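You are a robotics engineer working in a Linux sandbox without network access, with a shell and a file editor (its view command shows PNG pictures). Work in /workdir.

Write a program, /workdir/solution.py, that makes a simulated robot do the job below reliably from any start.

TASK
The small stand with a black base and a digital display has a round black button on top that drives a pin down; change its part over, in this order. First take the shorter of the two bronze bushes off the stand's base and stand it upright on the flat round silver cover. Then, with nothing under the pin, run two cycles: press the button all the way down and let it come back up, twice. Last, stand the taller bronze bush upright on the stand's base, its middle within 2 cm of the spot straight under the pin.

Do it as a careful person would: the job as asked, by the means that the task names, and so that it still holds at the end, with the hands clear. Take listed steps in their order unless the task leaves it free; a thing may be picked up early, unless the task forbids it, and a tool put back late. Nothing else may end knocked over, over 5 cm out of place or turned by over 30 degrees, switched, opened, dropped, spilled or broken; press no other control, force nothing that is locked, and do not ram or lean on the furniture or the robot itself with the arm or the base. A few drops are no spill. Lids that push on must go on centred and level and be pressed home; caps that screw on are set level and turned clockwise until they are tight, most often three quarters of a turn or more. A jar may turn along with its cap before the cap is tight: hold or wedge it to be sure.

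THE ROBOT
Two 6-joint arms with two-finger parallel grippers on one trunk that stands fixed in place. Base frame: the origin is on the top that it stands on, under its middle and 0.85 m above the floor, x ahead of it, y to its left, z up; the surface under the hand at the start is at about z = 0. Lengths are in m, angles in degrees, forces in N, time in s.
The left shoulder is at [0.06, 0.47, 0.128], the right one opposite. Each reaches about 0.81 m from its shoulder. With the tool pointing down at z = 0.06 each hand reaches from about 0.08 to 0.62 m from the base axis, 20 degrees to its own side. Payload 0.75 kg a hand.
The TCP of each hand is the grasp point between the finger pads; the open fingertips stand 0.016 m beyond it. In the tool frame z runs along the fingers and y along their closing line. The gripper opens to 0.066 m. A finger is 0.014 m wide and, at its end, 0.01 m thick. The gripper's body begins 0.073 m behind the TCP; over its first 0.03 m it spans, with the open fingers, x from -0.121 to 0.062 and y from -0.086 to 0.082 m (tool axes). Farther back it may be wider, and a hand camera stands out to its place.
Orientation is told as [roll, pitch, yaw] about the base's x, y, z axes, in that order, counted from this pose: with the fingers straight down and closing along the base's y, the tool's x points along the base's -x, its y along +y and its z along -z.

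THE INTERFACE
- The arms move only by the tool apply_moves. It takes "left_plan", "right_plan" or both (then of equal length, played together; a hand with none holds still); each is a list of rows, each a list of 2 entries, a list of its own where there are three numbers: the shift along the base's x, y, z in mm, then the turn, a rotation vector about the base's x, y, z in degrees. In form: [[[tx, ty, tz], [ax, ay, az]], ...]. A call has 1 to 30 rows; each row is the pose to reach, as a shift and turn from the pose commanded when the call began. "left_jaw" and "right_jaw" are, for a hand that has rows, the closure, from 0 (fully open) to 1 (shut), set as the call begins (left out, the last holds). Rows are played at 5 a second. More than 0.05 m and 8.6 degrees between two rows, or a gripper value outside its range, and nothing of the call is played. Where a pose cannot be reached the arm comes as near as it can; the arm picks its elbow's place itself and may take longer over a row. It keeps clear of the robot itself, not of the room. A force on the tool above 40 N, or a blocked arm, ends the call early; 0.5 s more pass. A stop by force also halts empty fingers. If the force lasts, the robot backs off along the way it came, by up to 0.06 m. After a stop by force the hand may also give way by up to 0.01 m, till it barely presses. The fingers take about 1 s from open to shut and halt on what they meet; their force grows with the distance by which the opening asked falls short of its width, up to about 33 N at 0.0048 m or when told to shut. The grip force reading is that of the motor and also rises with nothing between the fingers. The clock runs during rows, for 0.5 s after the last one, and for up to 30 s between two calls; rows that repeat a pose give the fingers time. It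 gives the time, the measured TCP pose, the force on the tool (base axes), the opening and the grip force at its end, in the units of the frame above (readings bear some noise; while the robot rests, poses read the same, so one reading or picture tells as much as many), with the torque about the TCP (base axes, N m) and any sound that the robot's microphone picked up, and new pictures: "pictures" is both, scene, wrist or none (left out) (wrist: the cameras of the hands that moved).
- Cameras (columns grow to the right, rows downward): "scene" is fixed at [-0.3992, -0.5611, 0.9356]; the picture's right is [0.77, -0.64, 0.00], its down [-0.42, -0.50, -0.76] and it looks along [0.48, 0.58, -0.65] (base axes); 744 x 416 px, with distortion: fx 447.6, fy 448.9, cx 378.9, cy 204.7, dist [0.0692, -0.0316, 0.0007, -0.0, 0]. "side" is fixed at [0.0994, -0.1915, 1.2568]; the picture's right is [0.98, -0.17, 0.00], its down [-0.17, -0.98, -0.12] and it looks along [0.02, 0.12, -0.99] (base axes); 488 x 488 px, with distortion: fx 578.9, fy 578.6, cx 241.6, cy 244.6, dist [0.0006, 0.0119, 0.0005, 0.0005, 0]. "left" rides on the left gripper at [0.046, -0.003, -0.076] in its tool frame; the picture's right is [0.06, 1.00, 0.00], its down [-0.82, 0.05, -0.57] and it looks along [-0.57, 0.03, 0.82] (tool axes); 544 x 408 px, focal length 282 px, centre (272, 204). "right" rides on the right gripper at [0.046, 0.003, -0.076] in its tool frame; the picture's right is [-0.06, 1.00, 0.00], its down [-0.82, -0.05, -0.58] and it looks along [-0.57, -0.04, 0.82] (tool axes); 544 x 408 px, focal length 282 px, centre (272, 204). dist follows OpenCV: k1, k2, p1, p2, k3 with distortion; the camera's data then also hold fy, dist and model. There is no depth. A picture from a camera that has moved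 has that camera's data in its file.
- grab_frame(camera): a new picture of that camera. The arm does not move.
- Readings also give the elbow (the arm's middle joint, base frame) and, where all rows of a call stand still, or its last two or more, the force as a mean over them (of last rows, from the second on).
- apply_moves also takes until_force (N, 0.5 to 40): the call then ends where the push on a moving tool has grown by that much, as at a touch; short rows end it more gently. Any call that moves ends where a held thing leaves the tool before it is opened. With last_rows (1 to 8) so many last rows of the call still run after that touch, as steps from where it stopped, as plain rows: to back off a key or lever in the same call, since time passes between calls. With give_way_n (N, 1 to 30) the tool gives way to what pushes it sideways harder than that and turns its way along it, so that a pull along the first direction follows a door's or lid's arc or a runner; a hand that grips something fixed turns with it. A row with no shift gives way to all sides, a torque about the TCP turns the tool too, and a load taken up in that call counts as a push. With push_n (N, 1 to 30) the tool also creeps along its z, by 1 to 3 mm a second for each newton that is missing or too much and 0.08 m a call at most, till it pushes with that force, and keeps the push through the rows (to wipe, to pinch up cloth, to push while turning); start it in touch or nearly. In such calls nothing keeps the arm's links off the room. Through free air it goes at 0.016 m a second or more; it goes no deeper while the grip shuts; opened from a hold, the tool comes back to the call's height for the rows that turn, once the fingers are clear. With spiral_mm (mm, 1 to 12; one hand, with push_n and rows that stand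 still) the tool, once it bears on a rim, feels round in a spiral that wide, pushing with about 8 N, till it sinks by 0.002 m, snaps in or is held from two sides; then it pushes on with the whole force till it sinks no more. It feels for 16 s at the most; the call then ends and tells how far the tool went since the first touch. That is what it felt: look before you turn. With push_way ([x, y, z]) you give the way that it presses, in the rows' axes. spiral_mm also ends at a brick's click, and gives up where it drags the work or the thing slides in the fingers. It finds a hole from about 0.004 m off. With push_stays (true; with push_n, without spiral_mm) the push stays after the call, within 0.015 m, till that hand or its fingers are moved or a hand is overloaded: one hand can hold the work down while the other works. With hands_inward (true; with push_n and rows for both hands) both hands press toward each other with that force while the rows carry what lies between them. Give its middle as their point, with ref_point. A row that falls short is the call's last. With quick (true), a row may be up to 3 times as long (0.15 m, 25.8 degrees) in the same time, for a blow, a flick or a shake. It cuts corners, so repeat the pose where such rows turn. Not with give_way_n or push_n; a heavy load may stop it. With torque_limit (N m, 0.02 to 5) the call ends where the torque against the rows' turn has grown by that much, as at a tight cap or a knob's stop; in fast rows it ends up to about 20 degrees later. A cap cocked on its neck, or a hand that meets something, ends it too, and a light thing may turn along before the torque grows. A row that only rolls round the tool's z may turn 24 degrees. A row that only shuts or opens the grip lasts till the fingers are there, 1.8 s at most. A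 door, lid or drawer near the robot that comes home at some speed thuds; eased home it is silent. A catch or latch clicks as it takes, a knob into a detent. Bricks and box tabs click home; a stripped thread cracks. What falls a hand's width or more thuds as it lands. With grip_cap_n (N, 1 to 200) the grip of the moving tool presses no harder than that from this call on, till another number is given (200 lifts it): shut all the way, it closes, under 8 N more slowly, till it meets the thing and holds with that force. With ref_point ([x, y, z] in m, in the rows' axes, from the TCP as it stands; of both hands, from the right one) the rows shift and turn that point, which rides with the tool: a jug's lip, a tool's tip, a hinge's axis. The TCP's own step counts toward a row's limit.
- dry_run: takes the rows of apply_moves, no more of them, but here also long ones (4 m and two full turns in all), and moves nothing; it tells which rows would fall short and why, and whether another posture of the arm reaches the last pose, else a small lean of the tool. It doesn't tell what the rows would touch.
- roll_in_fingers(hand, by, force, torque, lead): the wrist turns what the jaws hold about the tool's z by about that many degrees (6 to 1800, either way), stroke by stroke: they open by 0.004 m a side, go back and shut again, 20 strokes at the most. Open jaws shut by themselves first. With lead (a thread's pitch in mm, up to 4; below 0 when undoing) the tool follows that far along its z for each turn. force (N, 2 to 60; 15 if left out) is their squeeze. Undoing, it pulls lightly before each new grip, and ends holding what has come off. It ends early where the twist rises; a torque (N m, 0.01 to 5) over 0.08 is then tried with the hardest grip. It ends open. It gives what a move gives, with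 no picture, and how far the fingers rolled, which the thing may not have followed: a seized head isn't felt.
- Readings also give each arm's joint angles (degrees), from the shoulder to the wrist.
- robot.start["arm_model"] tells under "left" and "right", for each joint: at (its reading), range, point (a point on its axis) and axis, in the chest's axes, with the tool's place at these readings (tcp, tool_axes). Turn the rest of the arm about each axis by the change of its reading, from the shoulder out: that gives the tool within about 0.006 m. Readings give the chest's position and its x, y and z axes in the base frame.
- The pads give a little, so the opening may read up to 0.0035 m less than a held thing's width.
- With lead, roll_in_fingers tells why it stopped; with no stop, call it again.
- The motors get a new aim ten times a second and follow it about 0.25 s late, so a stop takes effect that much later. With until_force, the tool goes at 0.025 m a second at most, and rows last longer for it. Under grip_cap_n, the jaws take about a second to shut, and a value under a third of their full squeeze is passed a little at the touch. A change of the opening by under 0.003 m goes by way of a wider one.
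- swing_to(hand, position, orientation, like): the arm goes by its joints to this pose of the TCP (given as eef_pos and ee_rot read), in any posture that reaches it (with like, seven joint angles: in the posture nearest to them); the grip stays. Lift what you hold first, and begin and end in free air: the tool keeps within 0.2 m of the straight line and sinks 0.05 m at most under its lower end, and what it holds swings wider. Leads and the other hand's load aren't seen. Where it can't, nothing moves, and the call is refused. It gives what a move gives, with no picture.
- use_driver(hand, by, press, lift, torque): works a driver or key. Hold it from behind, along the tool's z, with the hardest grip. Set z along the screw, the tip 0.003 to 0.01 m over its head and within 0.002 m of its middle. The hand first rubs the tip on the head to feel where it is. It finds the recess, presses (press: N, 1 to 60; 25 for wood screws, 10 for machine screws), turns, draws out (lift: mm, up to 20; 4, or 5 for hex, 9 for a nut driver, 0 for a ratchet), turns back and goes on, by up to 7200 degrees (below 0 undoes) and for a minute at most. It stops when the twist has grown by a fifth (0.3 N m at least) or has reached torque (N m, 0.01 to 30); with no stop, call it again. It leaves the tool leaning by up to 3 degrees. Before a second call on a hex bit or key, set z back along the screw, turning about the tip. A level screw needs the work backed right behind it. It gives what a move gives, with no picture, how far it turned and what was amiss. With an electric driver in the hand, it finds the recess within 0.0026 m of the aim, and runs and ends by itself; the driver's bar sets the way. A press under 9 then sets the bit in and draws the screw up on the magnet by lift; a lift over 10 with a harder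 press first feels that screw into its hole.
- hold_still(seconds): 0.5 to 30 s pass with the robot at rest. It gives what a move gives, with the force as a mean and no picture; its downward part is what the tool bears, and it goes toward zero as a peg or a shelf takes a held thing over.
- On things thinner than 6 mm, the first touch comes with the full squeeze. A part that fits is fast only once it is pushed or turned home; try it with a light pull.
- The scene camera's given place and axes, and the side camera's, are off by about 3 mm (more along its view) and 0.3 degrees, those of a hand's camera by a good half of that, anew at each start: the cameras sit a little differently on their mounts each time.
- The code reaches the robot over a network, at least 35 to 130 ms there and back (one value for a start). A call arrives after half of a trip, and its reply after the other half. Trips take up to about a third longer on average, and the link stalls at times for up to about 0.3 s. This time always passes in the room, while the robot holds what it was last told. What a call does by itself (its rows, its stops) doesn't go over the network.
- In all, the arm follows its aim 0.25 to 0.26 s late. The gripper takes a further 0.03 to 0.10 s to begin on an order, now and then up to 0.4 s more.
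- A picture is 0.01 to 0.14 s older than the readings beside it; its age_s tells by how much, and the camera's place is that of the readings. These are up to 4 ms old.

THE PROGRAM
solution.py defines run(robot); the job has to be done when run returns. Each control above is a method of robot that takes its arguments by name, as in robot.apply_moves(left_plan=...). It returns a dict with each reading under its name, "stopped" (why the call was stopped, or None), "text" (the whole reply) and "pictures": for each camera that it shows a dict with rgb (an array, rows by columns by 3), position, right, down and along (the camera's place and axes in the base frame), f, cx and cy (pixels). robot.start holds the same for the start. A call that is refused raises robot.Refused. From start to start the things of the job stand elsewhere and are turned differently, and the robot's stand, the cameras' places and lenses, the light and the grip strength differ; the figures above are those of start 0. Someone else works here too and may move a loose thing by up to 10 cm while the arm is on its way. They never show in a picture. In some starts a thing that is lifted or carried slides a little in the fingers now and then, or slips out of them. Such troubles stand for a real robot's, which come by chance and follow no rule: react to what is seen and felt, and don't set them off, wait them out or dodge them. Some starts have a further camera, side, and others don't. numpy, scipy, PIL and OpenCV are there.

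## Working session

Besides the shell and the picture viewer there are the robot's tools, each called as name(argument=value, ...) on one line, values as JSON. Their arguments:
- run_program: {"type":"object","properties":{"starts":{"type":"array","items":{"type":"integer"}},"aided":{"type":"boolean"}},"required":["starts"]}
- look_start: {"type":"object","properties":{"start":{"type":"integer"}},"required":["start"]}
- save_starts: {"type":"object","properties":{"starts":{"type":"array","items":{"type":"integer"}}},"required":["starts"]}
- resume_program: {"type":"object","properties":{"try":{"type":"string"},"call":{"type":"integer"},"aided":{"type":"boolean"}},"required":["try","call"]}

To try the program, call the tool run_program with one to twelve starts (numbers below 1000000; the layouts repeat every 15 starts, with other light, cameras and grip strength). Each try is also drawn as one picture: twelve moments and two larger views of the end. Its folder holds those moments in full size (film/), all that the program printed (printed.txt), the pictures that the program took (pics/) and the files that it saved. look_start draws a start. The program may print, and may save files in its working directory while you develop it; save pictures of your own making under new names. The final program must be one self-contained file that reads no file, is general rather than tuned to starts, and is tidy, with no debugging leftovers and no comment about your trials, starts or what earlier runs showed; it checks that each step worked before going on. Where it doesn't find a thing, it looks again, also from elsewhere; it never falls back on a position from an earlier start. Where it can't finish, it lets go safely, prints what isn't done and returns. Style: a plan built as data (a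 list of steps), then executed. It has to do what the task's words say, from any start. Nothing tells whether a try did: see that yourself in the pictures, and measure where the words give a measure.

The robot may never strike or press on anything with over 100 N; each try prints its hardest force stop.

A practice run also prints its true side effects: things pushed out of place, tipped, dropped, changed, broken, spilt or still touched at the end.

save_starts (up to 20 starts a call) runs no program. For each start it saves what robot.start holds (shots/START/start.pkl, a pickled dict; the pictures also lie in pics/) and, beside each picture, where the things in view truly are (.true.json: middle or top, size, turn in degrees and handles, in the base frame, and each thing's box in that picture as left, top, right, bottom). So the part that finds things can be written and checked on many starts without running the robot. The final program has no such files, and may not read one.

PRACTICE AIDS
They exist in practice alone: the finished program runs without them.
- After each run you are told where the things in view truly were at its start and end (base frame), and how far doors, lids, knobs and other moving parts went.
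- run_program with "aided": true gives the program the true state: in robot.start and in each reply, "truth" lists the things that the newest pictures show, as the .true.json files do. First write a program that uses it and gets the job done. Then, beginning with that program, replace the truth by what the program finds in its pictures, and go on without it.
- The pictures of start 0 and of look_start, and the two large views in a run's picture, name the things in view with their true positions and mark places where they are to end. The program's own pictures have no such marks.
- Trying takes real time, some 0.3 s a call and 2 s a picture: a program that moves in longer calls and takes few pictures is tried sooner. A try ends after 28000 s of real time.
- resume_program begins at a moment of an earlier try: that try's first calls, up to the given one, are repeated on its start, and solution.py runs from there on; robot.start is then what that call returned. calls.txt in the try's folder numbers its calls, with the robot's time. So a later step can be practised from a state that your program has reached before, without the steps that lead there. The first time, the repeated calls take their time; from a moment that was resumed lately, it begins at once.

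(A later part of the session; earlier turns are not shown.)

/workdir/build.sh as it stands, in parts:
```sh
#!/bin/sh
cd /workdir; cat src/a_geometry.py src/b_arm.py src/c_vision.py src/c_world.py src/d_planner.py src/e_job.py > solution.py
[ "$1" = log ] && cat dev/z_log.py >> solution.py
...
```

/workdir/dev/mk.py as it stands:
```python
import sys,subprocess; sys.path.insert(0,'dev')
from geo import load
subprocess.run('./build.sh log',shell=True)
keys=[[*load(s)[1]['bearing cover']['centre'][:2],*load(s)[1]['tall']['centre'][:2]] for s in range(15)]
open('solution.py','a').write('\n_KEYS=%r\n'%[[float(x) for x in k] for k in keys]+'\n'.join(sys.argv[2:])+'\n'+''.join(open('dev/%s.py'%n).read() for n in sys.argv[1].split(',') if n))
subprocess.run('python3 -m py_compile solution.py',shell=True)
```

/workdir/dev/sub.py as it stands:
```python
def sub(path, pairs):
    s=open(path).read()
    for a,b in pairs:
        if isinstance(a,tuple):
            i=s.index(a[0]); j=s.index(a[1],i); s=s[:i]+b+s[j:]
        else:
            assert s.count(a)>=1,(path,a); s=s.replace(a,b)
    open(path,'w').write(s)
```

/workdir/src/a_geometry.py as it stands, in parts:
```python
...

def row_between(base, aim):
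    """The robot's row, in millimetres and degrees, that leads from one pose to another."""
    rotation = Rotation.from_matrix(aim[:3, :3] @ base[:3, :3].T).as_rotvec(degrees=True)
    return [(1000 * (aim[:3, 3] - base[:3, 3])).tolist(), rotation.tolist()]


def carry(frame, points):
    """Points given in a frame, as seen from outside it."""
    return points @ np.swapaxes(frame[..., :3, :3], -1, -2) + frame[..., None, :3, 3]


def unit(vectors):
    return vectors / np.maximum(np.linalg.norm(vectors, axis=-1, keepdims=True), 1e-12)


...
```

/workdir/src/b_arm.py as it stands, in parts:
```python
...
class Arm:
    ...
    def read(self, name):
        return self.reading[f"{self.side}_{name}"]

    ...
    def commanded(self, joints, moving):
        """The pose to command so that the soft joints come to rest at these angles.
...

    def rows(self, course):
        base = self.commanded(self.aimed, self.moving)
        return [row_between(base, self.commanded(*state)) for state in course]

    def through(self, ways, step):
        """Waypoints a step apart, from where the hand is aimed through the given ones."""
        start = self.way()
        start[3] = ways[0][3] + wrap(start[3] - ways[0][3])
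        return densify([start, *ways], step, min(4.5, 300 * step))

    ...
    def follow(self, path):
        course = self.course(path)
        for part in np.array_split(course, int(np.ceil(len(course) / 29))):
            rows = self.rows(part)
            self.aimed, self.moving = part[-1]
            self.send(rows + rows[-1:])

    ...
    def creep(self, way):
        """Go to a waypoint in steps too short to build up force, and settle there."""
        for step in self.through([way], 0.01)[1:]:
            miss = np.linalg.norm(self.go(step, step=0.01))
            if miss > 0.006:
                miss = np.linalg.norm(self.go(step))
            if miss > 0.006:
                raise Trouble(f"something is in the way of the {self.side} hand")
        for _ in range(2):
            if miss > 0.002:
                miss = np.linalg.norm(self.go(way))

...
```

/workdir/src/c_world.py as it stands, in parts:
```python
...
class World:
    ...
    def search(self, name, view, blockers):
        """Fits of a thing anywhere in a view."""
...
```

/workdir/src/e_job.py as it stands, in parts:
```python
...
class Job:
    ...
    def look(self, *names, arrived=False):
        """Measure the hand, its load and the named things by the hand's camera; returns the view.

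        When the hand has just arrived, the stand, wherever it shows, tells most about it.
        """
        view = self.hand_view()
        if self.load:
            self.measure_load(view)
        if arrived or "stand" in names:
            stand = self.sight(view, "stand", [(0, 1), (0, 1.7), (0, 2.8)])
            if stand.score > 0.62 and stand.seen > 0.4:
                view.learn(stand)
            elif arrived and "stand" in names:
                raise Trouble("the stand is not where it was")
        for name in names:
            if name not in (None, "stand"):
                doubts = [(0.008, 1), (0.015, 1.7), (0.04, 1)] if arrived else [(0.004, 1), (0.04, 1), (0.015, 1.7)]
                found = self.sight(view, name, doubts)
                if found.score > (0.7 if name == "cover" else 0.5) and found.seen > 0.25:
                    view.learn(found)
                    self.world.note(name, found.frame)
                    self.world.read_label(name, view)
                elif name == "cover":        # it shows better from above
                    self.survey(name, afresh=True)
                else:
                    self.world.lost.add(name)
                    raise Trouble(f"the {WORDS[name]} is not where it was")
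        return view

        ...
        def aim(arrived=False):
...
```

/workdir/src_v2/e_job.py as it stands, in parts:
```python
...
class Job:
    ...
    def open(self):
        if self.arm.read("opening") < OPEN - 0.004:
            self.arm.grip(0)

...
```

```bash
cd /workdir; python3 dev/sum.py 023_start1 e | cut -c1-420 | uniq | head -50;  python3 dev/sum.py 023_start4 e | cut -c1-420 | grep -v -E "no way back|INSPECT tall $" | tail -8
```

```text
023_start1 
  PICK short right r0.79 h0. l63. [3:st.88 sh.90(-1,0,0)] [4:sh.80(-2,1,0)] [5:sh.85(-2,1,0)] [6:sh.86(-2,0,0)] 
  !! harness: dropped 
  INSPECT short [12:st.58 sh.67(-5,0,0)] labe-0.0 [13:sh.81(-6,0,0)] labe-0.0 [14:st.61 sh.69(-2,-1,0)] labe-0.0 
  !! there is no way to take the shorter bush 
  PICK short right* r0.28 h49.145 l20. [17:st.92 sh.89(-5,-1,0)] labe0.0 [18:sh.83(-5,-1,0)] labe-0.0 [19:sh.90(-4,0,0)] labe-0.0 
  !! the right hand was stopped in row 2 (right hand): the force on 
  PICK short right* r0.27 h51.198 l20. [22:sh.87(-4,-2,0)] labe-0.0 [23:sh.88(-5,-1,0)] labe-0.0 [24:sh.83(-5,-0,0)] labe0.0 
  !! the right hand was stopped in row 2 (right hand): the force on 
  PICK short right* r0.27 h51.254 l20. [27:sh.89(-5,-2,0)] labe-0.0 [28:sh.85(-6,-3,0)] labe-0.0 [29:sh.91(-5,-1,0)] labe0.0 [30:sh.83(-4,-1,-1)] 
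  PUT None h90. l20. [33:sh.89(-4,-0,-3)] SLID3.1 [34:sh.90(-4,0,-2)] [35:sh.89(-5,-0,-2)] lowe-1.4 [36:sh.90(-3,-2,0)] labe-0.0 
  PICK short right r1.00 h-0.805 l-35. [39:sh.80(-5,-1,0)] labe-0.0 [40:sh.74(-5,-2,0)] labe0.0 [41:sh.88(-5,-2,0)] labe-0.0 [42:sh.71(-6,-0,2)] SLID3.9 
  PUT None h10. l55. [45:sh.88(2,0,3)] SLID3.6 [45:st.73] [46:sh.77(1,-0,2)] [47:sh.74(1,-1,3)] lowe3.0 [48:st.69 sh.90(1,-0,0)] labe-0.0 
  INSPECT short [51:st.77 sh.89(0,-0,0)] labe-0.0 [52:sh.91(-2,3,0)] labe-0.0 [53:sh.94(-4,3,0)] labe-0.0 [54:sh.94(-5,1,0)] labe-0.0 [55:sh.92(-4,-0,0)] labe1.0 NOGO NOGO NOGO NOGO 
  !! the right arm finds no way back NOGO NOGO NOGO NOGO 
  !! the right arm finds no way back
023_start10 
  PICK short right r0.79 h0. l63. [3:st.90 sh.88(1,-1,0)] [4:sh.85(2,0,0)] 
  !! the shorter bush lies otherwise than planned 
  PICK short right r0.69 h80. l55. [7:st.53 sh.88(-1,5,0)] [8:sh.84(-0,6,0)] [9:sh.79(-0,6,0)] [10:sh.78(-0,5,-0)] 
  !! harness: dropped 
  PICK short right r0.86 h110. l10. [16:st.81 sh.57(1,-2,0)] [17:sh.62(-2,-1,0)] [18:sh.78(-1,-3,0)] [19:sh.79(-2,-4,1)] 
  PUT cover h110. l10. [22:sh.71(6,-10,-5) co.96(4,-6,0)] [23:sh.77(4,-5,-1) co.96(4,-6,0)] [24:sh.79(4,-5,0)] lowe0.0 [25:sh.49(4,-7,0)] 
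  !! the shorter bush is not where it was 
  PICK short right r0.79 h10. l63. [28:st.57 sh.80(8,-0,0)] [29:sh.77(5,1,0)] [30:sh.89(4,-0,0)] 
  !! something is in the way of the right hand 
  PICK short right r0.69 h0. l55. [33:st.69 sh.87(5,-3,0)] [34:sh.84(5,-2,0)] [35:sh.79(5,-2,0)] [36:sh.78(4,-2,-0)] 
  PUT cover h0. l55. [39:sh.84(4,-3,1) st.60 co.74(4,-2,0)] [40:sh.75(4,-2,0) co.62(6,-1,0)] [43:sh.79(4,-1,0)] lowe0.5 [44:st.69 sh.86(4,-3,0) co.73(4,-2,0)]
  INSPECT tall NOGO NOGO NOGO NOGO NOGO NOGO NOGO NOGO NOGO NOGO NOGO NOGO 
  INSPECT tall NOGO NOGO NOGO NOGO NOGO NOGO NOGO NOGO NOGO NOGO NOGO NOGO 
  INSPECT tall NOGO NOGO NOGO NOGO NOGO NOGO NOGO NOGO NOGO NOGO NOGO NOGO 
  INSPECT tall NOGO NOGO NOGO NOGO NOGO NOGO NOGO NOGO NOGO NOGO NOGO NOGO 
  INSPECT tall NOGO NOGO NOGO NOGO NOGO NOGO NOGO NOGO NOGO NOGO NOGO NOGO 
  INSPECT tall NOGO NOGO NOGO NOGO NOGO NOGO NOGO NOGO NOGO NOGO NOGO NOGO 
  INSPECT tall NOGO NOGO NOGO NOGO NOGO NOGO NOGO NOGO NOGO NOGO NOGO NOGO 
  INSPECT tall NOGO NOGO NOGO NOGO NOGO NOGO NOGO NOGO NOGO NOGO NOGO NOGO 
```

```bash
cd /workdir; grep -v -E "^   fit|^pic|offsets" runs/023_start1/log.txt | grep -n -B9 -A6 -m2 "STOPPED" | cut -c1-250; echo; grep -v -E "^   fit|^pic|offsets" runs/023_start4/log.txt | grep -B14 -A4 -m1 "RECOVER.*no way back" | cut -c1-290
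```

```text
70- go r [ 0.223 -0.258  0.069 50.4   20.144] miss [-0.5  0.5  0.6] F [0.9, 0.4, 7.5] t=167.2
71- go r [ 0.225 -0.255  0.061 50.408 20.108] miss [-0.4  0.4 -0.8] F [1.6, 0.5, 7.3] t=168.2
72- go r [ 0.226 -0.253  0.053 50.416 20.072] miss [-0.6 -2.   0.4] F [-1.8, 1.3, 7.2] t=169.1
73- go r [ 0.228 -0.25   0.045 50.424 20.036] miss [-0.7  1.5 -0.2] F [0.3, 1.6, 6.9] t=170.6
74- go r [ 0.229 -0.248  0.037 50.432 20.   ] miss [-0.6  0.8  0.1] F [-1.9, -0.4, 11.0] t=171.5
75-LOOK ('short',) {'arrived': False}
76-   label -0.0
77- go r [ 0.23  -0.245  0.034 50.514 20.375] miss [-1.1 -1.1 -1. ] F [-16.7, -11.8, 8.9] t=173.0
78- go r [ 0.232 -0.244  0.028 51.198 20.   ] miss [-2.1 -0.8  0.6] F [-21.1, -14.3, 17.7] t=174.0
79: STOPPED stopped in row 2 (right hand): the force on the tool passed its limit at 40 N (the readings are from after the stop); the commanded pose is now the measured one time_s: 175.2 left_eef_pos: [0.3002, 0.4701, 0.326] left_ee_rot: [0.1, 0.5, 0
80-RECOVER <run_path>.Trouble: the right hand was stopped in row 2 (right hand): the force on the tool passed its limit at 40 N (the readings are from after the stop); the commanded pose is now the measured one
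81- grip r 0.054400000000000004 -> 0.0526
82- go r [ 0.171 -0.313  0.098 50.743 19.65 ] miss [ 0.4 -1.7 -1.6] F [7.1, 8.2, 0.5] t=181.7
83-SURVEY
84-   places {'stand': array([ 0.332, -0.284,  0.   ]), 'cover': array([ 0.152, -0.282,  0.   ]), 'tall': array([ 0.136, -0.098,  0.025]), 'short': array([ 0.233, -0.242,  0.019])} lost set()
85- grip r 0.066 -> 0.0661
--
97- go r [ 0.225 -0.256  0.061 51.175 20.044] miss [1.2 0.2 0.7] F [0.0, 1.4, 6.9] t=200.9
98- go r [ 0.226 -0.253  0.053 51.185 20.03 ] miss [-0.4  1.2 -0.1] F [1.0, -0.1, 7.3] t=201.9
99- go r [ 0.228 -0.251  0.045 51.194 20.015] miss [-0.4  0.2 -0.1] F [0.9, 1.1, 8.2] t=202.9
100- go r [ 0.229 -0.248  0.037 51.204 20.   ] miss [-1.   0.3  0.5] F [1.6, 0.3, 8.2] t=203.9
101-LOOK ('short',) {'arrived': False}
102-   label 0.0
103- go r [ 0.23  -0.246  0.033 51.019 20.085] miss [-1.6 -0.6 -0.2] F [-2.3, -2.8, 10.3] t=205.4
104- go r [ 0.232 -0.245  0.028 51.254 20.   ] miss [-2.7 -0.9 -0.4] F [-13.6, -2.6, 19.4] t=206.4
105- go r [ 0.232 -0.245  0.028 51.254 20.   ] miss [-2.2 -0.8 -0.3] F [-27.0, -15.6, 20.9] t=207.3
106: STOPPED stopped in row 2 (right hand): the force on the tool passed its limit at 40 N (the readings are from after the stop); the commanded pose is now the measured one time_s: 208.3 left_eef_pos: [0.3002, 0.4701, 0.326] left_ee_rot: [0.2, 0.5, 
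107-RECOVER <run_path>.Trouble: the right hand was stopped in row 2 (right hand): the force on the tool passed its limit at 40 N (the readings are from after the stop); the commanded pose is now the measured one
108- grip r 0.0538 -> 0.0525
109- go r [ 0.172 -0.314  0.097 50.686 19.764] miss [ 0.2 -1.8 -2.6] F [7.0, 8.8, -0.4] t=215.2
110-SURVEY
111-   places {'stand': array([ 0.332, -0.284,  0.   ]), 'cover': array([ 0.152, -0.282,  0.   ]), 'tall': array([ 0.136, -0.098,  0.025]), 'short': array([ 0.233, -0.242,  0.019])} lost set()
112- grip r 0.066 -> 0.0663

 grip r 0.066 -> 0.0657
 may_go True
 travel True [  64.9   21.1   94.6    6.6   67.  -119.2] F [-0.9, -1.8, 1.7] t=381.5
LOOK ('tall',) {'arrived': True}
   label -0.0
 dry right hand would fall short: row 30 (row 30: joint 5 at its end (1 is at the shoulder); short by 0.006 m and 265.0 degrees; another posture of the arm reaches the last pose)
 may_go False
 dry right hand would fall short: row 30 (row 30: joint 5 at its end (1 is at the shoulder); short by 0.014 m and 261.0 degrees; another posture of the arm reaches the last pose)
 may_go False
 dry right hand would fall short: row 30 (row 30: joint 5 at its end (1 is at the shoulder); short by 0.005 m and 265.0 degrees; another posture of the arm reaches the last pose)
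 may_go False
 dry right hand would fall short: row 30 (row 30: joint 5 at its end (1 is at the shoulder); short by 0.014 m and 263.0 degrees; another posture of the arm reaches the last pose)
 may_go False
 travel False [  64.9   21.1   94.6    6.6   67.  -119.2] F [-0.9, -1.8, 1.7] t=381.5
RECOVER <run_path>.Trouble: the right arm finds no way back
 grip r 0.066 -> 0.0657
SURVEY
   places {'stand': array([ 0.332, -0.117,  0.   ]), 'cover': array([ 0.163, -0.209,  0.   ]), 'short': array([ 0.165, -0.208,  0.028]), 'tall': array([ 0.158, -0.073,  0.025])} lost set()
INSPECT tall
```

```bash
cd /workdir; grep -v -E "^   fit|^pic" runs/023_start10/log.txt | grep -B16 -m1 "RECOVER.*in the way" | cut -c1-200; grep -m2 " dry" runs/023_start1/log.txt | cut -c1-200; OMP_NUM_THREADS=1 python3 dev/ov.py 023_start10 3 0.8 16 17 25 28 29 30
```

```text
LOOK ('short',) {'arrived': True}
   offsets [ 2.1 -1.   0.4 -3.1 -2.5  4.9]
 grip r 0.066 -> 0.0656
 go r [ 0.02  -0.277  0.06  10.    63.   ] miss [-1.8  0.5  1. ] F [-2.9, 0.0, 6.4] t=247.4
LOOK ('short',) {'arrived': False}
   offsets [ 2.1 -0.9  0.5 -3.  -2.5  4.5]
 go r [ 0.026 -0.276  0.057 10.409 62.891] miss [ 0.5  0.1 -0.5] F [-2.7, 1.5, 5.2] t=249.5
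 go r [ 0.034 -0.274  0.053 10.327 62.913] miss [-0.5 -0.8 -0.8] F [-2.5, 0.3, 5.6] t=250.5
 go r [ 0.041 -0.273  0.049 10.245 62.935] miss [0.2 0.7 0.2] F [-3.9, 1.1, 5.2] t=251.4
 go r [ 0.049 -0.272  0.045 10.163 62.956] miss [-0.2  0.  -0.4] F [-3.9, 0.7, 6.2] t=252.4
 go r [ 0.056 -0.27   0.041 10.082 62.978] miss [ 0.3 -0.4  0.5] F [-2.6, 1.9, 5.8] t=253.4
 go r [ 0.064 -0.269  0.038 10.    63.   ] miss [0.7 0.1 0.4] F [-5.1, 2.8, 4.7] t=254.4
LOOK ('short',) {'arrived': False}
   offsets [ 2.1 -0.6  0.5 -3.1 -2.5  3.9]
 go r [ 0.072 -0.268  0.033 10.    63.   ] miss [-5.5 -0.9  3.1] F [-4.0, 2.0, 6.2] t=255.7
 go r [ 0.072 -0.268  0.033 10.    63.   ] miss [-5.2 -0.9  3.1] F [-2.3, 0.3, 6.5] t=256.6
RECOVER <run_path>.Trouble: something is in the way of the right hand
 dry right hand would fall short: row 21 (row 21: joint 5 at its end (1 is at the shoulder); short by 0.018 m and 254.0 degrees; another posture of the arm reaches the last pose)
 dry right hand would fall short: row 24 (row 24: joint 5 at its end (1 is at the shoulder); short by 0.015 m and 258.0 degrees; another posture of the arm reaches the last pose)
```

View /tmp/m.png

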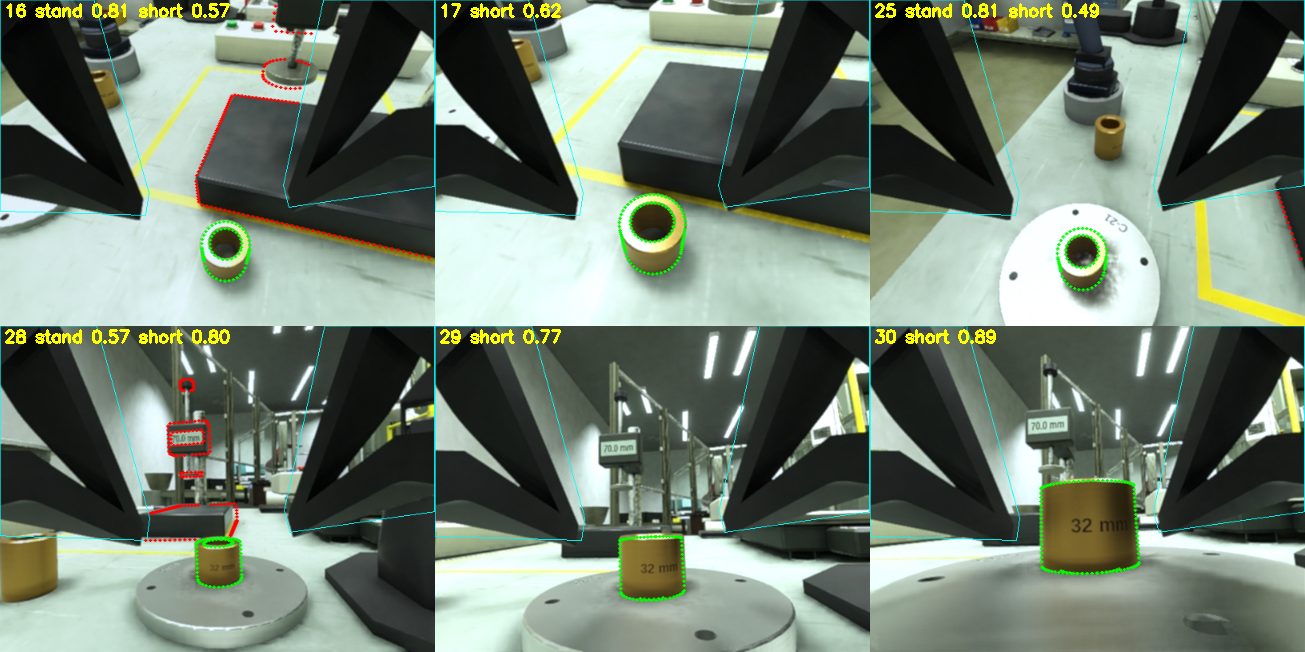

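```bash
cd /workdir; cat > /tmp/p.py <<'E'
import glob,re,numpy as np
R=[]
for f in sorted(glob.glob('runs/0[12]*/log.txt')):
    if f[5:8]<'016': continue
    n=None
    for l in open(f):
        t=l.split()
        if t and t[0]=='pic': n=t[1]
        if len(t)>3 and t[0]=='fit' and t[1] in('short','tall') and t[2]=='W' and 'ERR' in l and 'step' in l:
            e=np.array(re.search(r'ERR \[(.*)\]',l).group(1).split(),float)
            if float(t[6])>.25: R.append((float(t[4]),float(t[6]),np.linalg.norm(e[:2]),f[5:-8]+':'+n,'tilt 90' in l))
bad=sorted([r for r in R if r[2]>20],reverse=True)
print(len(R),len(bad)); 
for r in bad[:14]: print(r)
best={}
for r in R: best[r[3]]=max(best.get(r[3],r),r)
print(sorted(best.values())[:10])
E
python3 /tmp/p.py | cut -c1-900
```

```text
475 33
(0.78, 0.5, np.float64(29.53811097548386), '017_start22:24', False)
(0.48, 0.27, np.float64(130.54692642877504), '023_start10:17', True)
(0.4, 0.36, np.float64(80.89406653148302), '023_start10:17', True)
(0.35, 0.61, np.float64(641.8585669756228), '023_start10:17', True)
(0.35, 0.32, np.float64(128.40077881383743), '023_start10:17', True)
(0.34, 1.0, np.float64(23.156208670678367), '023_start10:16', True)
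(0.34, 0.82, np.float64(624.2671303216276), '023_start10:17', True)
(0.34, 0.64, np.float64(636.9706115669701), '023_start10:17', True)
(0.31, 0.86, np.float64(629.7825418348781), '023_start10:17', True)
(0.3, 1.0, np.float64(68.13163729134946), '020_start13:4', False)
(0.29, 0.98, np.float64(55.904650969306665), '017_start20:24', False)
(0.28, 0.45, np.float64(78.96359920874934), '023_start10:16', True)
(0.28, 0.4, np.float64(83.19471137037499), '023_start10:17', True)
(0.27, 0.38, np.float64(136.42345839334232), '023_start10:17', True)
[(0.49, 1.0, np.float64(8.06225774829855), '023_start10:25', False), (0.57, 1.0, np.float64(2.247220505424423), '023_start10:16', False), (0.62, 1.0, np.float64(2.459674775249769), '023_start10:17', False), (0.67, 0.93, np.float64(5.115662224971465), '023_start1:12', True), (0.68, 1.0, np.float64(2.2627416997969525), '017_start15:31', False), (0.68, 1.0, np.float64(2.280350850198276), '017_start15:30', False), (0.69, 1.0, np.float64(2.0248456731316584), '023_start1:14', True), (0.69, 1.0, np.float64(2.9832867780352594), '017_start15:38', False), (0.72, 1.0, np.float64(4.404543109109048), '020_start13:23', False), (0.72, 1.0, np.float64(4.775981574503821), '018_start5:17', False)]
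```

```bash
cd /workdir; cat > /tmp/e.py <<'E'
exec(open('dev/sub.py').read())
sub('src/a_geometry.py',[(('def row_between','def carry'),'''def row_between(base, aim, last_turn=0):
    """The robot's row, in millimetres and degrees, that leads from one pose to another.

    Its turn goes the same way round as the last one.
    """
    rotation = Rotation.from_matrix(aim[:3, :3] @ base[:3, :3].T).as_rotvec(degrees=True)
    rotation = min(rotation, rotation - 360 * unit(rotation), key=lambda way: np.linalg.norm(way - last_turn))
    return [(1000 * (aim[:3, 3] - base[:3, 3])).tolist(), rotation.tolist()]


''')])
sub('src/b_arm.py',[(('    def rows(self','    def through'),'''    def rows(self, course):
        base, rows = self.commanded(self.aimed, self.moving), []
        for state in course:
            rows.append(row_between(base, self.commanded(*state), rows[-1][1] if rows else 0))
        return rows

'''),('len(course) / 29','len(course) / 22')])
sub('src/e_job.py',[('found.score > (0.7 if name == "cover" else 0.5) and','found.score > (0.7 if name == "cover" else 0.56 - 0.14 * found.seen) and')])
E
python3 /tmp/e.py; grep -n "" runs/023_start4/calls.txt | sed -n '200,215p' | cut -c1-150; grep -n -m3 "dry_run" runs/023_start4/calls.txt | cut -c1-100
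```

```text
200:200 349.2 s dry_run
201:201 353.9 s apply_moves
202:202 358.4 s apply_moves
203:203 358.5 s grab_frame
204:204 360.1 s dry_run
205:205 366.2 s apply_moves
206:206 372.1 s apply_moves
207:207 372.2 s grab_frame
208:208 373.9 s dry_run
209:209 377.7 s apply_moves
210:210 381.5 s apply_moves
211:211 381.5 s grab_frame
212:212 383.4 s dry_run
213:213 383.6 s dry_run
214:214 383.9 s dry_run
215:215 384.2 s dry_run
5:5 12.5 s dry_run
24:24 41.3 s dry_run
35:35 61.2 s dry_run
```

```bash
cd /workdir; cat > /tmp/e.py <<'E'
exec(open('dev/sub.py').read())
sub('src/b_arm.py',[('''        """Go to a waypoint in steps too short to build up force, and settle there."""
''','''        """Go to a waypoint in steps too short to build up force, and settle there unless the hand touches."""
        force = np.array(self.read("ft_force"))
'''),('''            if miss > 0.002:
''','''            if miss > 0.002 and np.linalg.norm(self.read("ft_force") - force) < 18:
''')])
E
python3 /tmp/e.py; python3 dev/mk.py z_edge "_SCENE=1" "_DROPS={1:[('short','cover',78,-10,90)],2:[('short','cover',76,0,80),('tall','stand',-20,84,105)],4:[('tall','stand',-73,0,100)],12:[('short','stand',-70,-30,85),('tall','stand',-70,40,90)]}"
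```

```text
1655 solution.py
```

run_program(starts=[1,2,4,12], aided=true)

```text
start 1: the program ran to its end; ended at 467 s after 221 calls; force stops 0; side effects: none; picture: runs/024_start1/film.png
truly, at the start (base frame, m): bronze bush middle [0.33, -0.284, 0.061], turned -90.0 degrees; bearing cover middle [0.152, -0.283, 0.006], turned -146.0 degrees; gauge plunger middle [0.333, -0.284, 0.203], slid to -0.0 (shut 0.0, open 0.07); bronze bush middle [0.135, -0.099, 0.025], turned -42.0 degrees; gauge table top [0.333, -0.284, 0.045], turned 180.0 degrees; metal ring middle [0.39, 0.55, 0.135], turned -86.0 degrees; twenty-sixth bench conveyor roller middle [0.39, 0.461, 0.044], turned to 0.0 degrees (shut 0.0, open 360.0); twenty-fifth bench conveyor roller middle [0.39, 0.507, 0.044], turned to 0.0 degrees (shut 0.0, open 360.0); twenty-seventh bench conveyor roller middle [0.39, 0.415, 0.044], turned to 0.0 degrees (shut 0.0, open 360.0); twenty-fourth bench conveyor roller middle [0.39, 0.553, 0.044], turned to 0.0 degrees (shut 0.0, open 360.0); twenty-eighth bench conveyor roller middle [0.39, 0.37, 0.044], turned to 0.0 degrees (shut 0.0, open 360.0); metal ring middle [0.39, 0.225, 0.135], turned -100.0 degrees; twenty-third bench conveyor roller middle [0.39, 0.598, 0.044], turned to 0.0 degrees (shut 0.0, open 360.0); twenty-ninth bench conveyor roller middle [0.39, 0.324, 0.044], turned to -0.0 degrees (shut 0.0, open 360.0); height gauge middle [0.38, -0.284, 0.143], turned -90.0 degrees; twenty-second bench conveyor roller middle [0.39, 0.644, 0.044], turned to 0.0 degrees (shut 0.0, open 360.0)
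truly, at the end (base frame, m): bronze bush middle [0.15, -0.284, 0.028], turned -74.0 degrees; bearing cover middle [0.151, -0.283, 0.006], turned -146.0 degrees; gauge plunger middle [0.333, -0.284, 0.203], slid to -0.0 (shut 0.0, open 0.07); bronze bush middle [0.135, -0.099, 0.025], turned -42.0 degrees; gauge table top [0.333, -0.284, 0.045], turned 180.0 degrees; metal ring middle [0.39, 0.55, 0.135], turned -86.0 degrees; twenty-sixth bench conveyor roller middle [0.39, 0.461, 0.044], turned to 0.0 degrees (shut 0.0, open 360.0); twenty-fifth bench conveyor roller middle [0.39, 0.507, 0.044], turned to 0.0 degrees (shut 0.0, open 360.0); twenty-seventh bench conveyor roller middle [0.39, 0.415, 0.044], turned to 0.0 degrees (shut 0.0, open 360.0); twenty-fourth bench conveyor roller middle [0.39, 0.553, 0.044], turned to 0.0 degrees (shut 0.0, open 360.0); twenty-eighth bench conveyor roller middle [0.39, 0.37, 0.044], turned to 0.0 degrees (shut 0.0, open 360.0); metal ring middle [0.39, 0.225, 0.135], turned -100.0 degrees; twenty-third bench conveyor roller middle [0.39, 0.598, 0.044], turned to 0.0 degrees (shut 0.0, open 360.0); twenty-ninth bench conveyor roller middle [0.39, 0.324, 0.044], turned to -0.0 degrees (shut 0.0, open 360.0); twenty-second bench conveyor roller middle [0.39, 0.644, 0.044], turned to 0.0 degrees (shut 0.0, open 360.0); thirtieth bench conveyor roller middle [0.39, 0.278, 0.044], turned to -0.0 degrees (shut 0.0, open 360.0)
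truly, parts that move: gauge plunger slides from 0 (shut) to 70 (open) mm: -0 at the start, -0 to -0 on the way, -0 at the end; twenty-sixth bench conveyor roller turns from 0 (shut) to 360 (open) degrees: 0 at the start, 0 to 0 on the way, 0 at the end; twenty-fifth bench conveyor roller turns from 0 (shut) to 360 (open) degrees: 0 at the start, 0 to 0 on the way, 0 at the end; twenty-seventh bench conveyor roller turns from 0 (shut) to 360 (open) degrees: 0 at the start, 0 to 0 on the way, 0 at the end; twenty-fourth bench conveyor roller turns from 0 (shut) to 360 (open) degrees: 0 at the start, 0 to 0 on the way, 0 at the end; twenty-eighth bench conveyor roller turns from 0 (shut) to 360 (open) degrees: 0 at the start, 0 to 0 on the way, 0 at the end; twenty-third bench conveyor roller turns from 0 (shut) to 360 (open) degrees: 0 at the start, 0 to 0 on the way, 0 at the end; twenty-ninth bench conveyor roller turns from 0 (shut) to 360 (open) degrees: -0 at the start, -0 to -0 on the way, -0 at the end
let fall at [ 0.228 -0.294  0.089]
truly [ 0.238 -0.252  0.019] tilt 90
Trouble: harness: dropped
Trouble: there is no room to take the shorter bush this way
stand the shorter bush on the cover True

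start 2: the program ran to its end; ended at 407 s after 200 calls; force stops 0; side effects: bush tipped; bush was dropped, not set down; picture: runs/024_start2/film.png
truly, at the start (base frame, m): bronze bush middle [0.368, -0.14, 0.061], turned -90.0 degrees; bearing cover middle [0.093, -0.244, 0.006], turned 179.0 degrees; gauge plunger middle [0.371, -0.14, 0.203], slid to -0.0 (shut 0.0, open 0.07); bronze bush middle [0.173, -0.089, 0.025], turned 82.0 degrees; gauge table top [0.371, -0.14, 0.045], turned 180.0 degrees; metal ring middle [0.39, 0.325, 0.135], turned -100.0 degrees; metal ring middle [0.39, 0.65, 0.135], turned -86.0 degrees; twenty-eighth bench conveyor roller middle [0.39, 0.47, 0.044], turned to 0.0 degrees (shut 0.0, open 360.0); twenty-ninth bench conveyor roller middle [0.39, 0.424, 0.044], turned to -0.0 degrees (shut 0.0, open 360.0); twenty-seventh bench conveyor roller middle [0.39, 0.515, 0.044], turned to 0.0 degrees (shut 0.0, open 360.0); thirtieth bench conveyor roller middle [0.39, 0.378, 0.044], turned to -0.0 degrees (shut 0.0, open 360.0); twenty-sixth bench conveyor roller middle [0.39, 0.561, 0.044], turned to 0.0 degrees (shut 0.0, open 360.0); bench scale middle [0.41, -0.535, 0.03], turned -90.0 degrees; tare button middle [0.245, -0.61, 0.042], slid to -0.0 (shut 0.0, open 0.002); thirty-first bench conveyor roller middle [0.39, 0.332, 0.044], turned to -0.0 degrees (shut 0.0, open 360.0); twenty-fifth bench conveyor roller middle [0.39, 0.607, 0.044], turned to 0.0 degrees (shut 0.0, open 360.0)
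truly, at the end (base frame, m): bronze bush middle [0.096, -0.242, 0.028], turned -91.0 degrees; bearing cover middle [0.093, -0.244, 0.006], turned 179.0 degrees; gauge plunger middle [0.369, -0.143, 0.203], slid to -0.0 (shut 0.0, open 0.07); bronze bush middle [0.297, 0.018, 0.019], turned 38.0 degrees; gauge table top [0.369, -0.143, 0.045], turned -179.0 degrees; metal ring middle [0.39, 0.325, 0.135], turned -100.0 degrees; metal ring middle [0.39, 0.65, 0.135], turned -86.0 degrees; twenty-eighth bench conveyor roller middle [0.39, 0.47, 0.044], turned to 0.0 degrees (shut 0.0, open 360.0); twenty-ninth bench conveyor roller middle [0.39, 0.424, 0.044], turned to -0.0 degrees (shut 0.0, open 360.0); twenty-seventh bench conveyor roller middle [0.39, 0.515, 0.044], turned to 0.0 degrees (shut 0.0, open 360.0); thirtieth bench conveyor roller middle [0.39, 0.378, 0.044], turned to -0.0 degrees (shut 0.0, open 360.0); twenty-sixth bench conveyor roller middle [0.39, 0.561, 0.044], turned to 0.0 degrees (shut 0.0, open 360.0); thirty-first bench conveyor roller middle [0.39, 0.332, 0.044], turned to -0.0 degrees (shut 0.0, open 360.0); twenty-fifth bench conveyor roller middle [0.39, 0.607, 0.044], turned to 0.0 degrees (shut 0.0, open 360.0); thirty-second bench conveyor roller middle [0.39, 0.287, 0.044], turned to -0.0 degrees (shut 0.0, open 360.0); twenty-fourth bench conveyor roller middle [0.39, 0.653, 0.044], turned to 0.0 degrees (shut 0.0, open 360.0)
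truly, parts that move: gauge plunger slides from 0 (shut) to 70 (open) mm: -0 at the start, -0 to -0 on the way, -0 at the end; twenty-eighth bench conveyor roller turns from 0 (shut) to 360 (open) degrees: 0 at the start, 0 to 0 on the way, 0 at the end; twenty-ninth bench conveyor roller turns from 0 (shut) to 360 (open) degrees: -0 at the start, -0 to -0 on the way, -0 at the end; twenty-seventh bench conveyor roller turns from 0 (shut) to 360 (open) degrees: 0 at the start, 0 to 0 on the way, 0 at the end; thirtieth bench conveyor roller turns from 0 (shut) to 360 (open) degrees: -0 at the start, -0 to -0 on the way, -0 at the end; twenty-sixth bench conveyor roller turns from 0 (shut) to 360 (open) degrees: 0 at the start, 0 to 0 on the way, 0 at the end; tare button slides from 0 (shut) to 2 (open) mm: -0 at the start, -0 to -0 on the way, -0 at the end; thirty-first bench conveyor roller turns from 0 (shut) to 360 (open) degrees: -0 at the start, -0 to -0 on the way, -0 at the end
let fall at [ 0.163 -0.244  0.083]
truly [ 0.206 -0.243  0.019] tilt 90
Trouble: harness: dropped
the shorter bush slid in the fingers; gripping it anew
stand the shorter bush on the cover True
let fall at [ 0.343 -0.057  0.106]
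truly [0.297 0.018 0.019] tilt 90
Trouble: harness: dropped
Trouble: there is no room to take the taller bush this way
Trouble: the taller bush lies otherwise than planned
Trouble: there is no way to take the taller bush
Trouble: there is no way to take the taller bush
Trouble: there is no way to take the taller bush
Trouble: there is no way to take the taller bush
Trouble: there is no way to take the taller bush
stand the taller bush under the pin False
Trouble: there is no way to take the taller bush
Trouble: there is no way to take the taller bush
Trouble: there is no way to take the taller bush
Trouble: there is no way to take the taller bush
Trouble: there is no way to take the taller bush
Trouble: there is no way to take the taller bush
Trouble: there is no way to take the taller bush
Trouble: there is no way to take the taller bush
clear the hands and check both bushes False

start 4: the program ran to its end; ended at 720 s after 286 calls; force stops 0; side effects: none; picture: runs/024_start4/film.png
truly, at the start (base frame, m): bronze bush middle [0.33, -0.115, 0.061], turned -90.0 degrees; bearing cover middle [0.162, -0.206, 0.006], turned 169.0 degrees; gauge plunger middle [0.333, -0.115, 0.203], slid to -0.0 (shut 0.0, open 0.07); bronze bush middle [0.091, -0.074, 0.025], turned -2.0 degrees; gauge table top [0.333, -0.115, 0.045], turned 180.0 degrees; metal ring middle [0.39, 0.425, 0.135], turned -100.0 degrees; thirtieth bench conveyor roller middle [0.39, 0.478, 0.044], turned to -0.0 degrees (shut 0.0, open 360.0); thirty-first bench conveyor roller middle [0.39, 0.432, 0.044], turned to -0.0 degrees (shut 0.0, open 360.0); twenty-ninth bench conveyor roller middle [0.39, 0.524, 0.044], turned to -0.0 degrees (shut 0.0, open 360.0);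 bench scale middle [0.372, -0.51, 0.03], turned -90.0 degrees; thirty-second bench conveyor roller middle [0.39, 0.387, 0.044], turned to -0.0 degrees (shut 0.0, open 360.0); twenty-eighth bench conveyor roller middle [0.39, 0.57, 0.044], turned to 0.0 degrees (shut 0.0, open 360.0); tare button middle [0.207, -0.585, 0.042], slid to -0.0 (shut 0.0, open 0.002); thirty-third bench conveyor roller middle [0.39, 0.341, 0.044], turned to -0.0 degrees (shut 0.0, open 360.0); twenty-seventh bench conveyor roller middle [0.39, 0.615, 0.044], turned to 0.0 degrees (shut 0.0, open 360.0); thirty-fourth bench conveyor roller middle [0.39, 0.295, 0.044], turned to 0.0 degrees (shut 0.0, open 360.0)
truly, at the end (base frame, m): bronze bush middle [0.42, -0.124, 0.061], turned -100.0 degrees; bearing cover middle [0.159, -0.21, 0.006], turned 171.0 degrees; gauge plunger middle [0.333, -0.115, 0.203], slid to -0.0 (shut 0.0, open 0.07); bronze bush middle [0.334, -0.117, 0.07], turned -111.0 degrees; gauge table top [0.333, -0.115, 0.045], turned -180.0 degrees; metal ring middle [0.39, 0.425, 0.135], turned -100.0 degrees; tare button middle [0.207, -0.585, 0.042], slid to -0.0 (shut 0.0, open 0.002); thirtieth bench conveyor roller middle [0.39, 0.478, 0.044], turned to -0.0 degrees (shut 0.0, open 360.0); thirty-first bench conveyor roller middle [0.39, 0.432, 0.044], turned to -0.0 degrees (shut 0.0, open 360.0); twenty-ninth bench conveyor roller middle [0.39, 0.524, 0.044], turned to -0.0 degrees (shut 0.0, open 360.0); bench scale middle [0.372, -0.51, 0.03], turned -90.0 degrees; metal ring middle [0.39, 0.75, 0.135], turned -86.0 degrees; thirty-second bench conveyor roller middle [0.39, 0.387, 0.044], turned to -0.0 degrees (shut 0.0, open 360.0); twenty-eighth bench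 conveyor roller middle [0.39, 0.57, 0.044], turned to 0.0 degrees (shut 0.0, open 360.0)
truly, parts that move: gauge plunger slides from 0 (shut) to 70 (open) mm: -0 at the start, -0 to -0 on the way, -0 at the end; thirtieth bench conveyor roller turns from 0 (shut) to 360 (open) degrees: -0 at the start, -0 to -0 on the way, -0 at the end; thirty-first bench conveyor roller turns from 0 (shut) to 360 (open) degrees: -0 at the start, -0 to -0 on the way, -0 at the end; twenty-ninth bench conveyor roller turns from 0 (shut) to 360 (open) degrees: -0 at the start, -0 to -0 on the way, -0 at the end; thirty-second bench conveyor roller turns from 0 (shut) to 360 (open) degrees: -0 at the start, -0 to -0 on the way, -0 at the end; twenty-eighth bench conveyor roller turns from 0 (shut) to 360 (open) degrees: 0 at the start, 0 to 0 on the way, 0 at the end; tare button slides from 0 (shut) to 2 (open) mm: -0 at the start, -0 to -0 on the way, -0 at the end; thirty-third bench conveyor roller turns from 0 (shut) to 360 (open) degrees: -0 at the start, -0 to -0 on the way, -0 at the end
Trouble: the shorter bush lies otherwise than planned
Trouble: there is no way to take the shorter bush
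Trouble: there is no way to take the shorter bush
Trouble: there is no way to take the shorter bush
Trouble: there is no way to take the shorter bush
Trouble: there is no way to take the shorter bush
Trouble: there is no way to take the shorter bush
Trouble: there is no way to take the shorter bush
stand the shorter bush on the cover False
let fall at [ 0.26  -0.118  0.098]
truly [ 0.219 -0.12   0.019] tilt 90
Trouble: harness: dropped
stand the taller bush under the pin True
Trouble: there is no way to take the shorter bush
Trouble: there is no way to take the shorter bush
Trouble: there is no way to take the shorter bush
Trouble: there is no way to take the shorter bush
Trouble: there is no way to take the shorter bush
Trouble: there is no way to take the shorter bush
Trouble: there is no way to take the shorter bush
Trouble: there is no way to take the shorter bush
clear the hands and check both bushes False

start 12: the program ran to its end; ended at 948 s after 431 calls; force stops 0; side effects: bush tipped; picture: runs/024_start12/film.png
truly, at the start (base frame, m): bronze bush middle [0.33, -0.125, 0.061], turned -90.0 degrees; bearing cover middle [0.065, -0.165, 0.006], turned -133.0 degrees; gauge plunger middle [0.333, -0.125, 0.203], slid to -0.0 (shut 0.0, open 0.07); bronze bush middle [0.098, 0.049, 0.025], turned 141.0 degrees; gauge table top [0.333, -0.125, 0.045], turned 180.0 degrees; metal ring middle [0.39, 0.425, 0.135], turned -100.0 degrees; thirtieth bench conveyor roller middle [0.39, 0.478, 0.044], turned to -0.0 degrees (shut 0.0, open 360.0); thirty-first bench conveyor roller middle [0.39, 0.432, 0.044], turned to -0.0 degrees (shut 0.0, open 360.0); twenty-ninth bench conveyor roller middle [0.39, 0.524, 0.044], turned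 to -0.0 degrees (shut 0.0, open 360.0); bench scale middle [0.372, -0.52, 0.03], turned -90.0 degrees; thirty-second bench conveyor roller middle [0.39, 0.387, 0.044], turned to -0.0 degrees (shut 0.0, open 360.0); twenty-eighth bench conveyor roller middle [0.39, 0.57, 0.044], turned to 0.0 degrees (shut 0.0, open 360.0); thirty-third bench conveyor roller middle [0.39, 0.341, 0.044], turned to -0.0 degrees (shut 0.0, open 360.0); tare button middle [0.207, -0.595, 0.042], slid to -0.0 (shut 0.0, open 0.002); twenty-seventh bench conveyor roller middle [0.39, 0.615, 0.044], turned to 0.0 degrees (shut 0.0, open 360.0); thirty-fourth bench conveyor roller middle [0.39, 0.295, 0.044], turned to 0.0 degrees (shut 0.0, open 360.0)
truly, at the end (base frame, m): bronze bush middle [0.067, -0.164, 0.028], turned 130.0 degrees; bearing cover middle [0.065, -0.165, 0.006], turned -133.0 degrees; gauge plunger middle [0.333, -0.125, 0.203], slid to -0.0 (shut 0.0, open 0.07); bronze bush middle [0.335, -0.123, 0.07], turned 34.0 degrees; gauge table top [0.333, -0.125, 0.045], turned 180.0 degrees; metal ring middle [0.39, 0.425, 0.135], turned -100.0 degrees; thirtieth bench conveyor roller middle [0.39, 0.478, 0.044], turned to -0.0 degrees (shut 0.0, open 360.0); thirty-first bench conveyor roller middle [0.39, 0.432, 0.044], turned to -0.0 degrees (shut 0.0, open 360.0); twenty-ninth bench conveyor roller middle [0.39, 0.524, 0.044], turned to -0.0 degrees (shut 0.0, open 360.0); metal ring middle [0.39, 0.75, 0.135], turned -86.0 degrees; thirty-second bench conveyor roller middle [0.39, 0.387, 0.044], turned to -0.0 degrees (shut 0.0, open 360.0); tare button middle [0.207, -0.595, 0.042], slid to -0.0 (shut 0.0, open 0.002); twenty-eighth bench conveyor roller middle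 [0.39, 0.57, 0.044], turned to 0.0 degrees (shut 0.0, open 360.0); bench scale middle [0.372, -0.52, 0.03], turned -90.0 degrees; thirty-third bench conveyor roller middle [0.39, 0.341, 0.044], turned to -0.0 degrees (shut 0.0, open 360.0); twenty-seventh bench conveyor roller middle [0.39, 0.615, 0.044], turned to 0.0 degrees (shut 0.0, open 360.0)
truly, parts that move: gauge plunger slides from 0 (shut) to 70 (open) mm: -0 at the start, -0 to -0 on the way, -0 at the end; thirtieth bench conveyor roller turns from 0 (shut) to 360 (open) degrees: -0 at the start, -0 to -0 on the way, -0 at the end; thirty-first bench conveyor roller turns from 0 (shut) to 360 (open) degrees: -0 at the start, -0 to -0 on the way, -0 at the end; twenty-ninth bench conveyor roller turns from 0 (shut) to 360 (open) degrees: -0 at the start, -0 to -0 on the way, -0 at the end; thirty-second bench conveyor roller turns from 0 (shut) to 360 (open) degrees: -0 at the start, -0 to -0 on the way, -0 at the end; twenty-eighth bench conveyor roller turns from 0 (shut) to 360 (open) degrees: 0 at the start, 0 to 0 on the way, 0 at the end; thirty-third bench conveyor roller turns from 0 (shut) to 360 (open) degrees: -0 at the start, -0 to -0 on the way, -0 at the end; tare button slides from 0 (shut) to 2 (open) mm: -0 at the start, -0 to -0 on the way, -0 at the end
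let fall at [ 0.259 -0.155  0.086]
truly [ 0.254 -0.269  0.019] tilt 90
Trouble: harness: dropped
Trouble: the shorter bush lies otherwise than planned
stand the shorter bush on the cover True
let fall at [ 0.258 -0.083  0.085]
truly [ 0.197 -0.098  0.019] tilt 90
Trouble: harness: dropped
stand the taller bush under the pin True
clear the hands and check both bushes True
```

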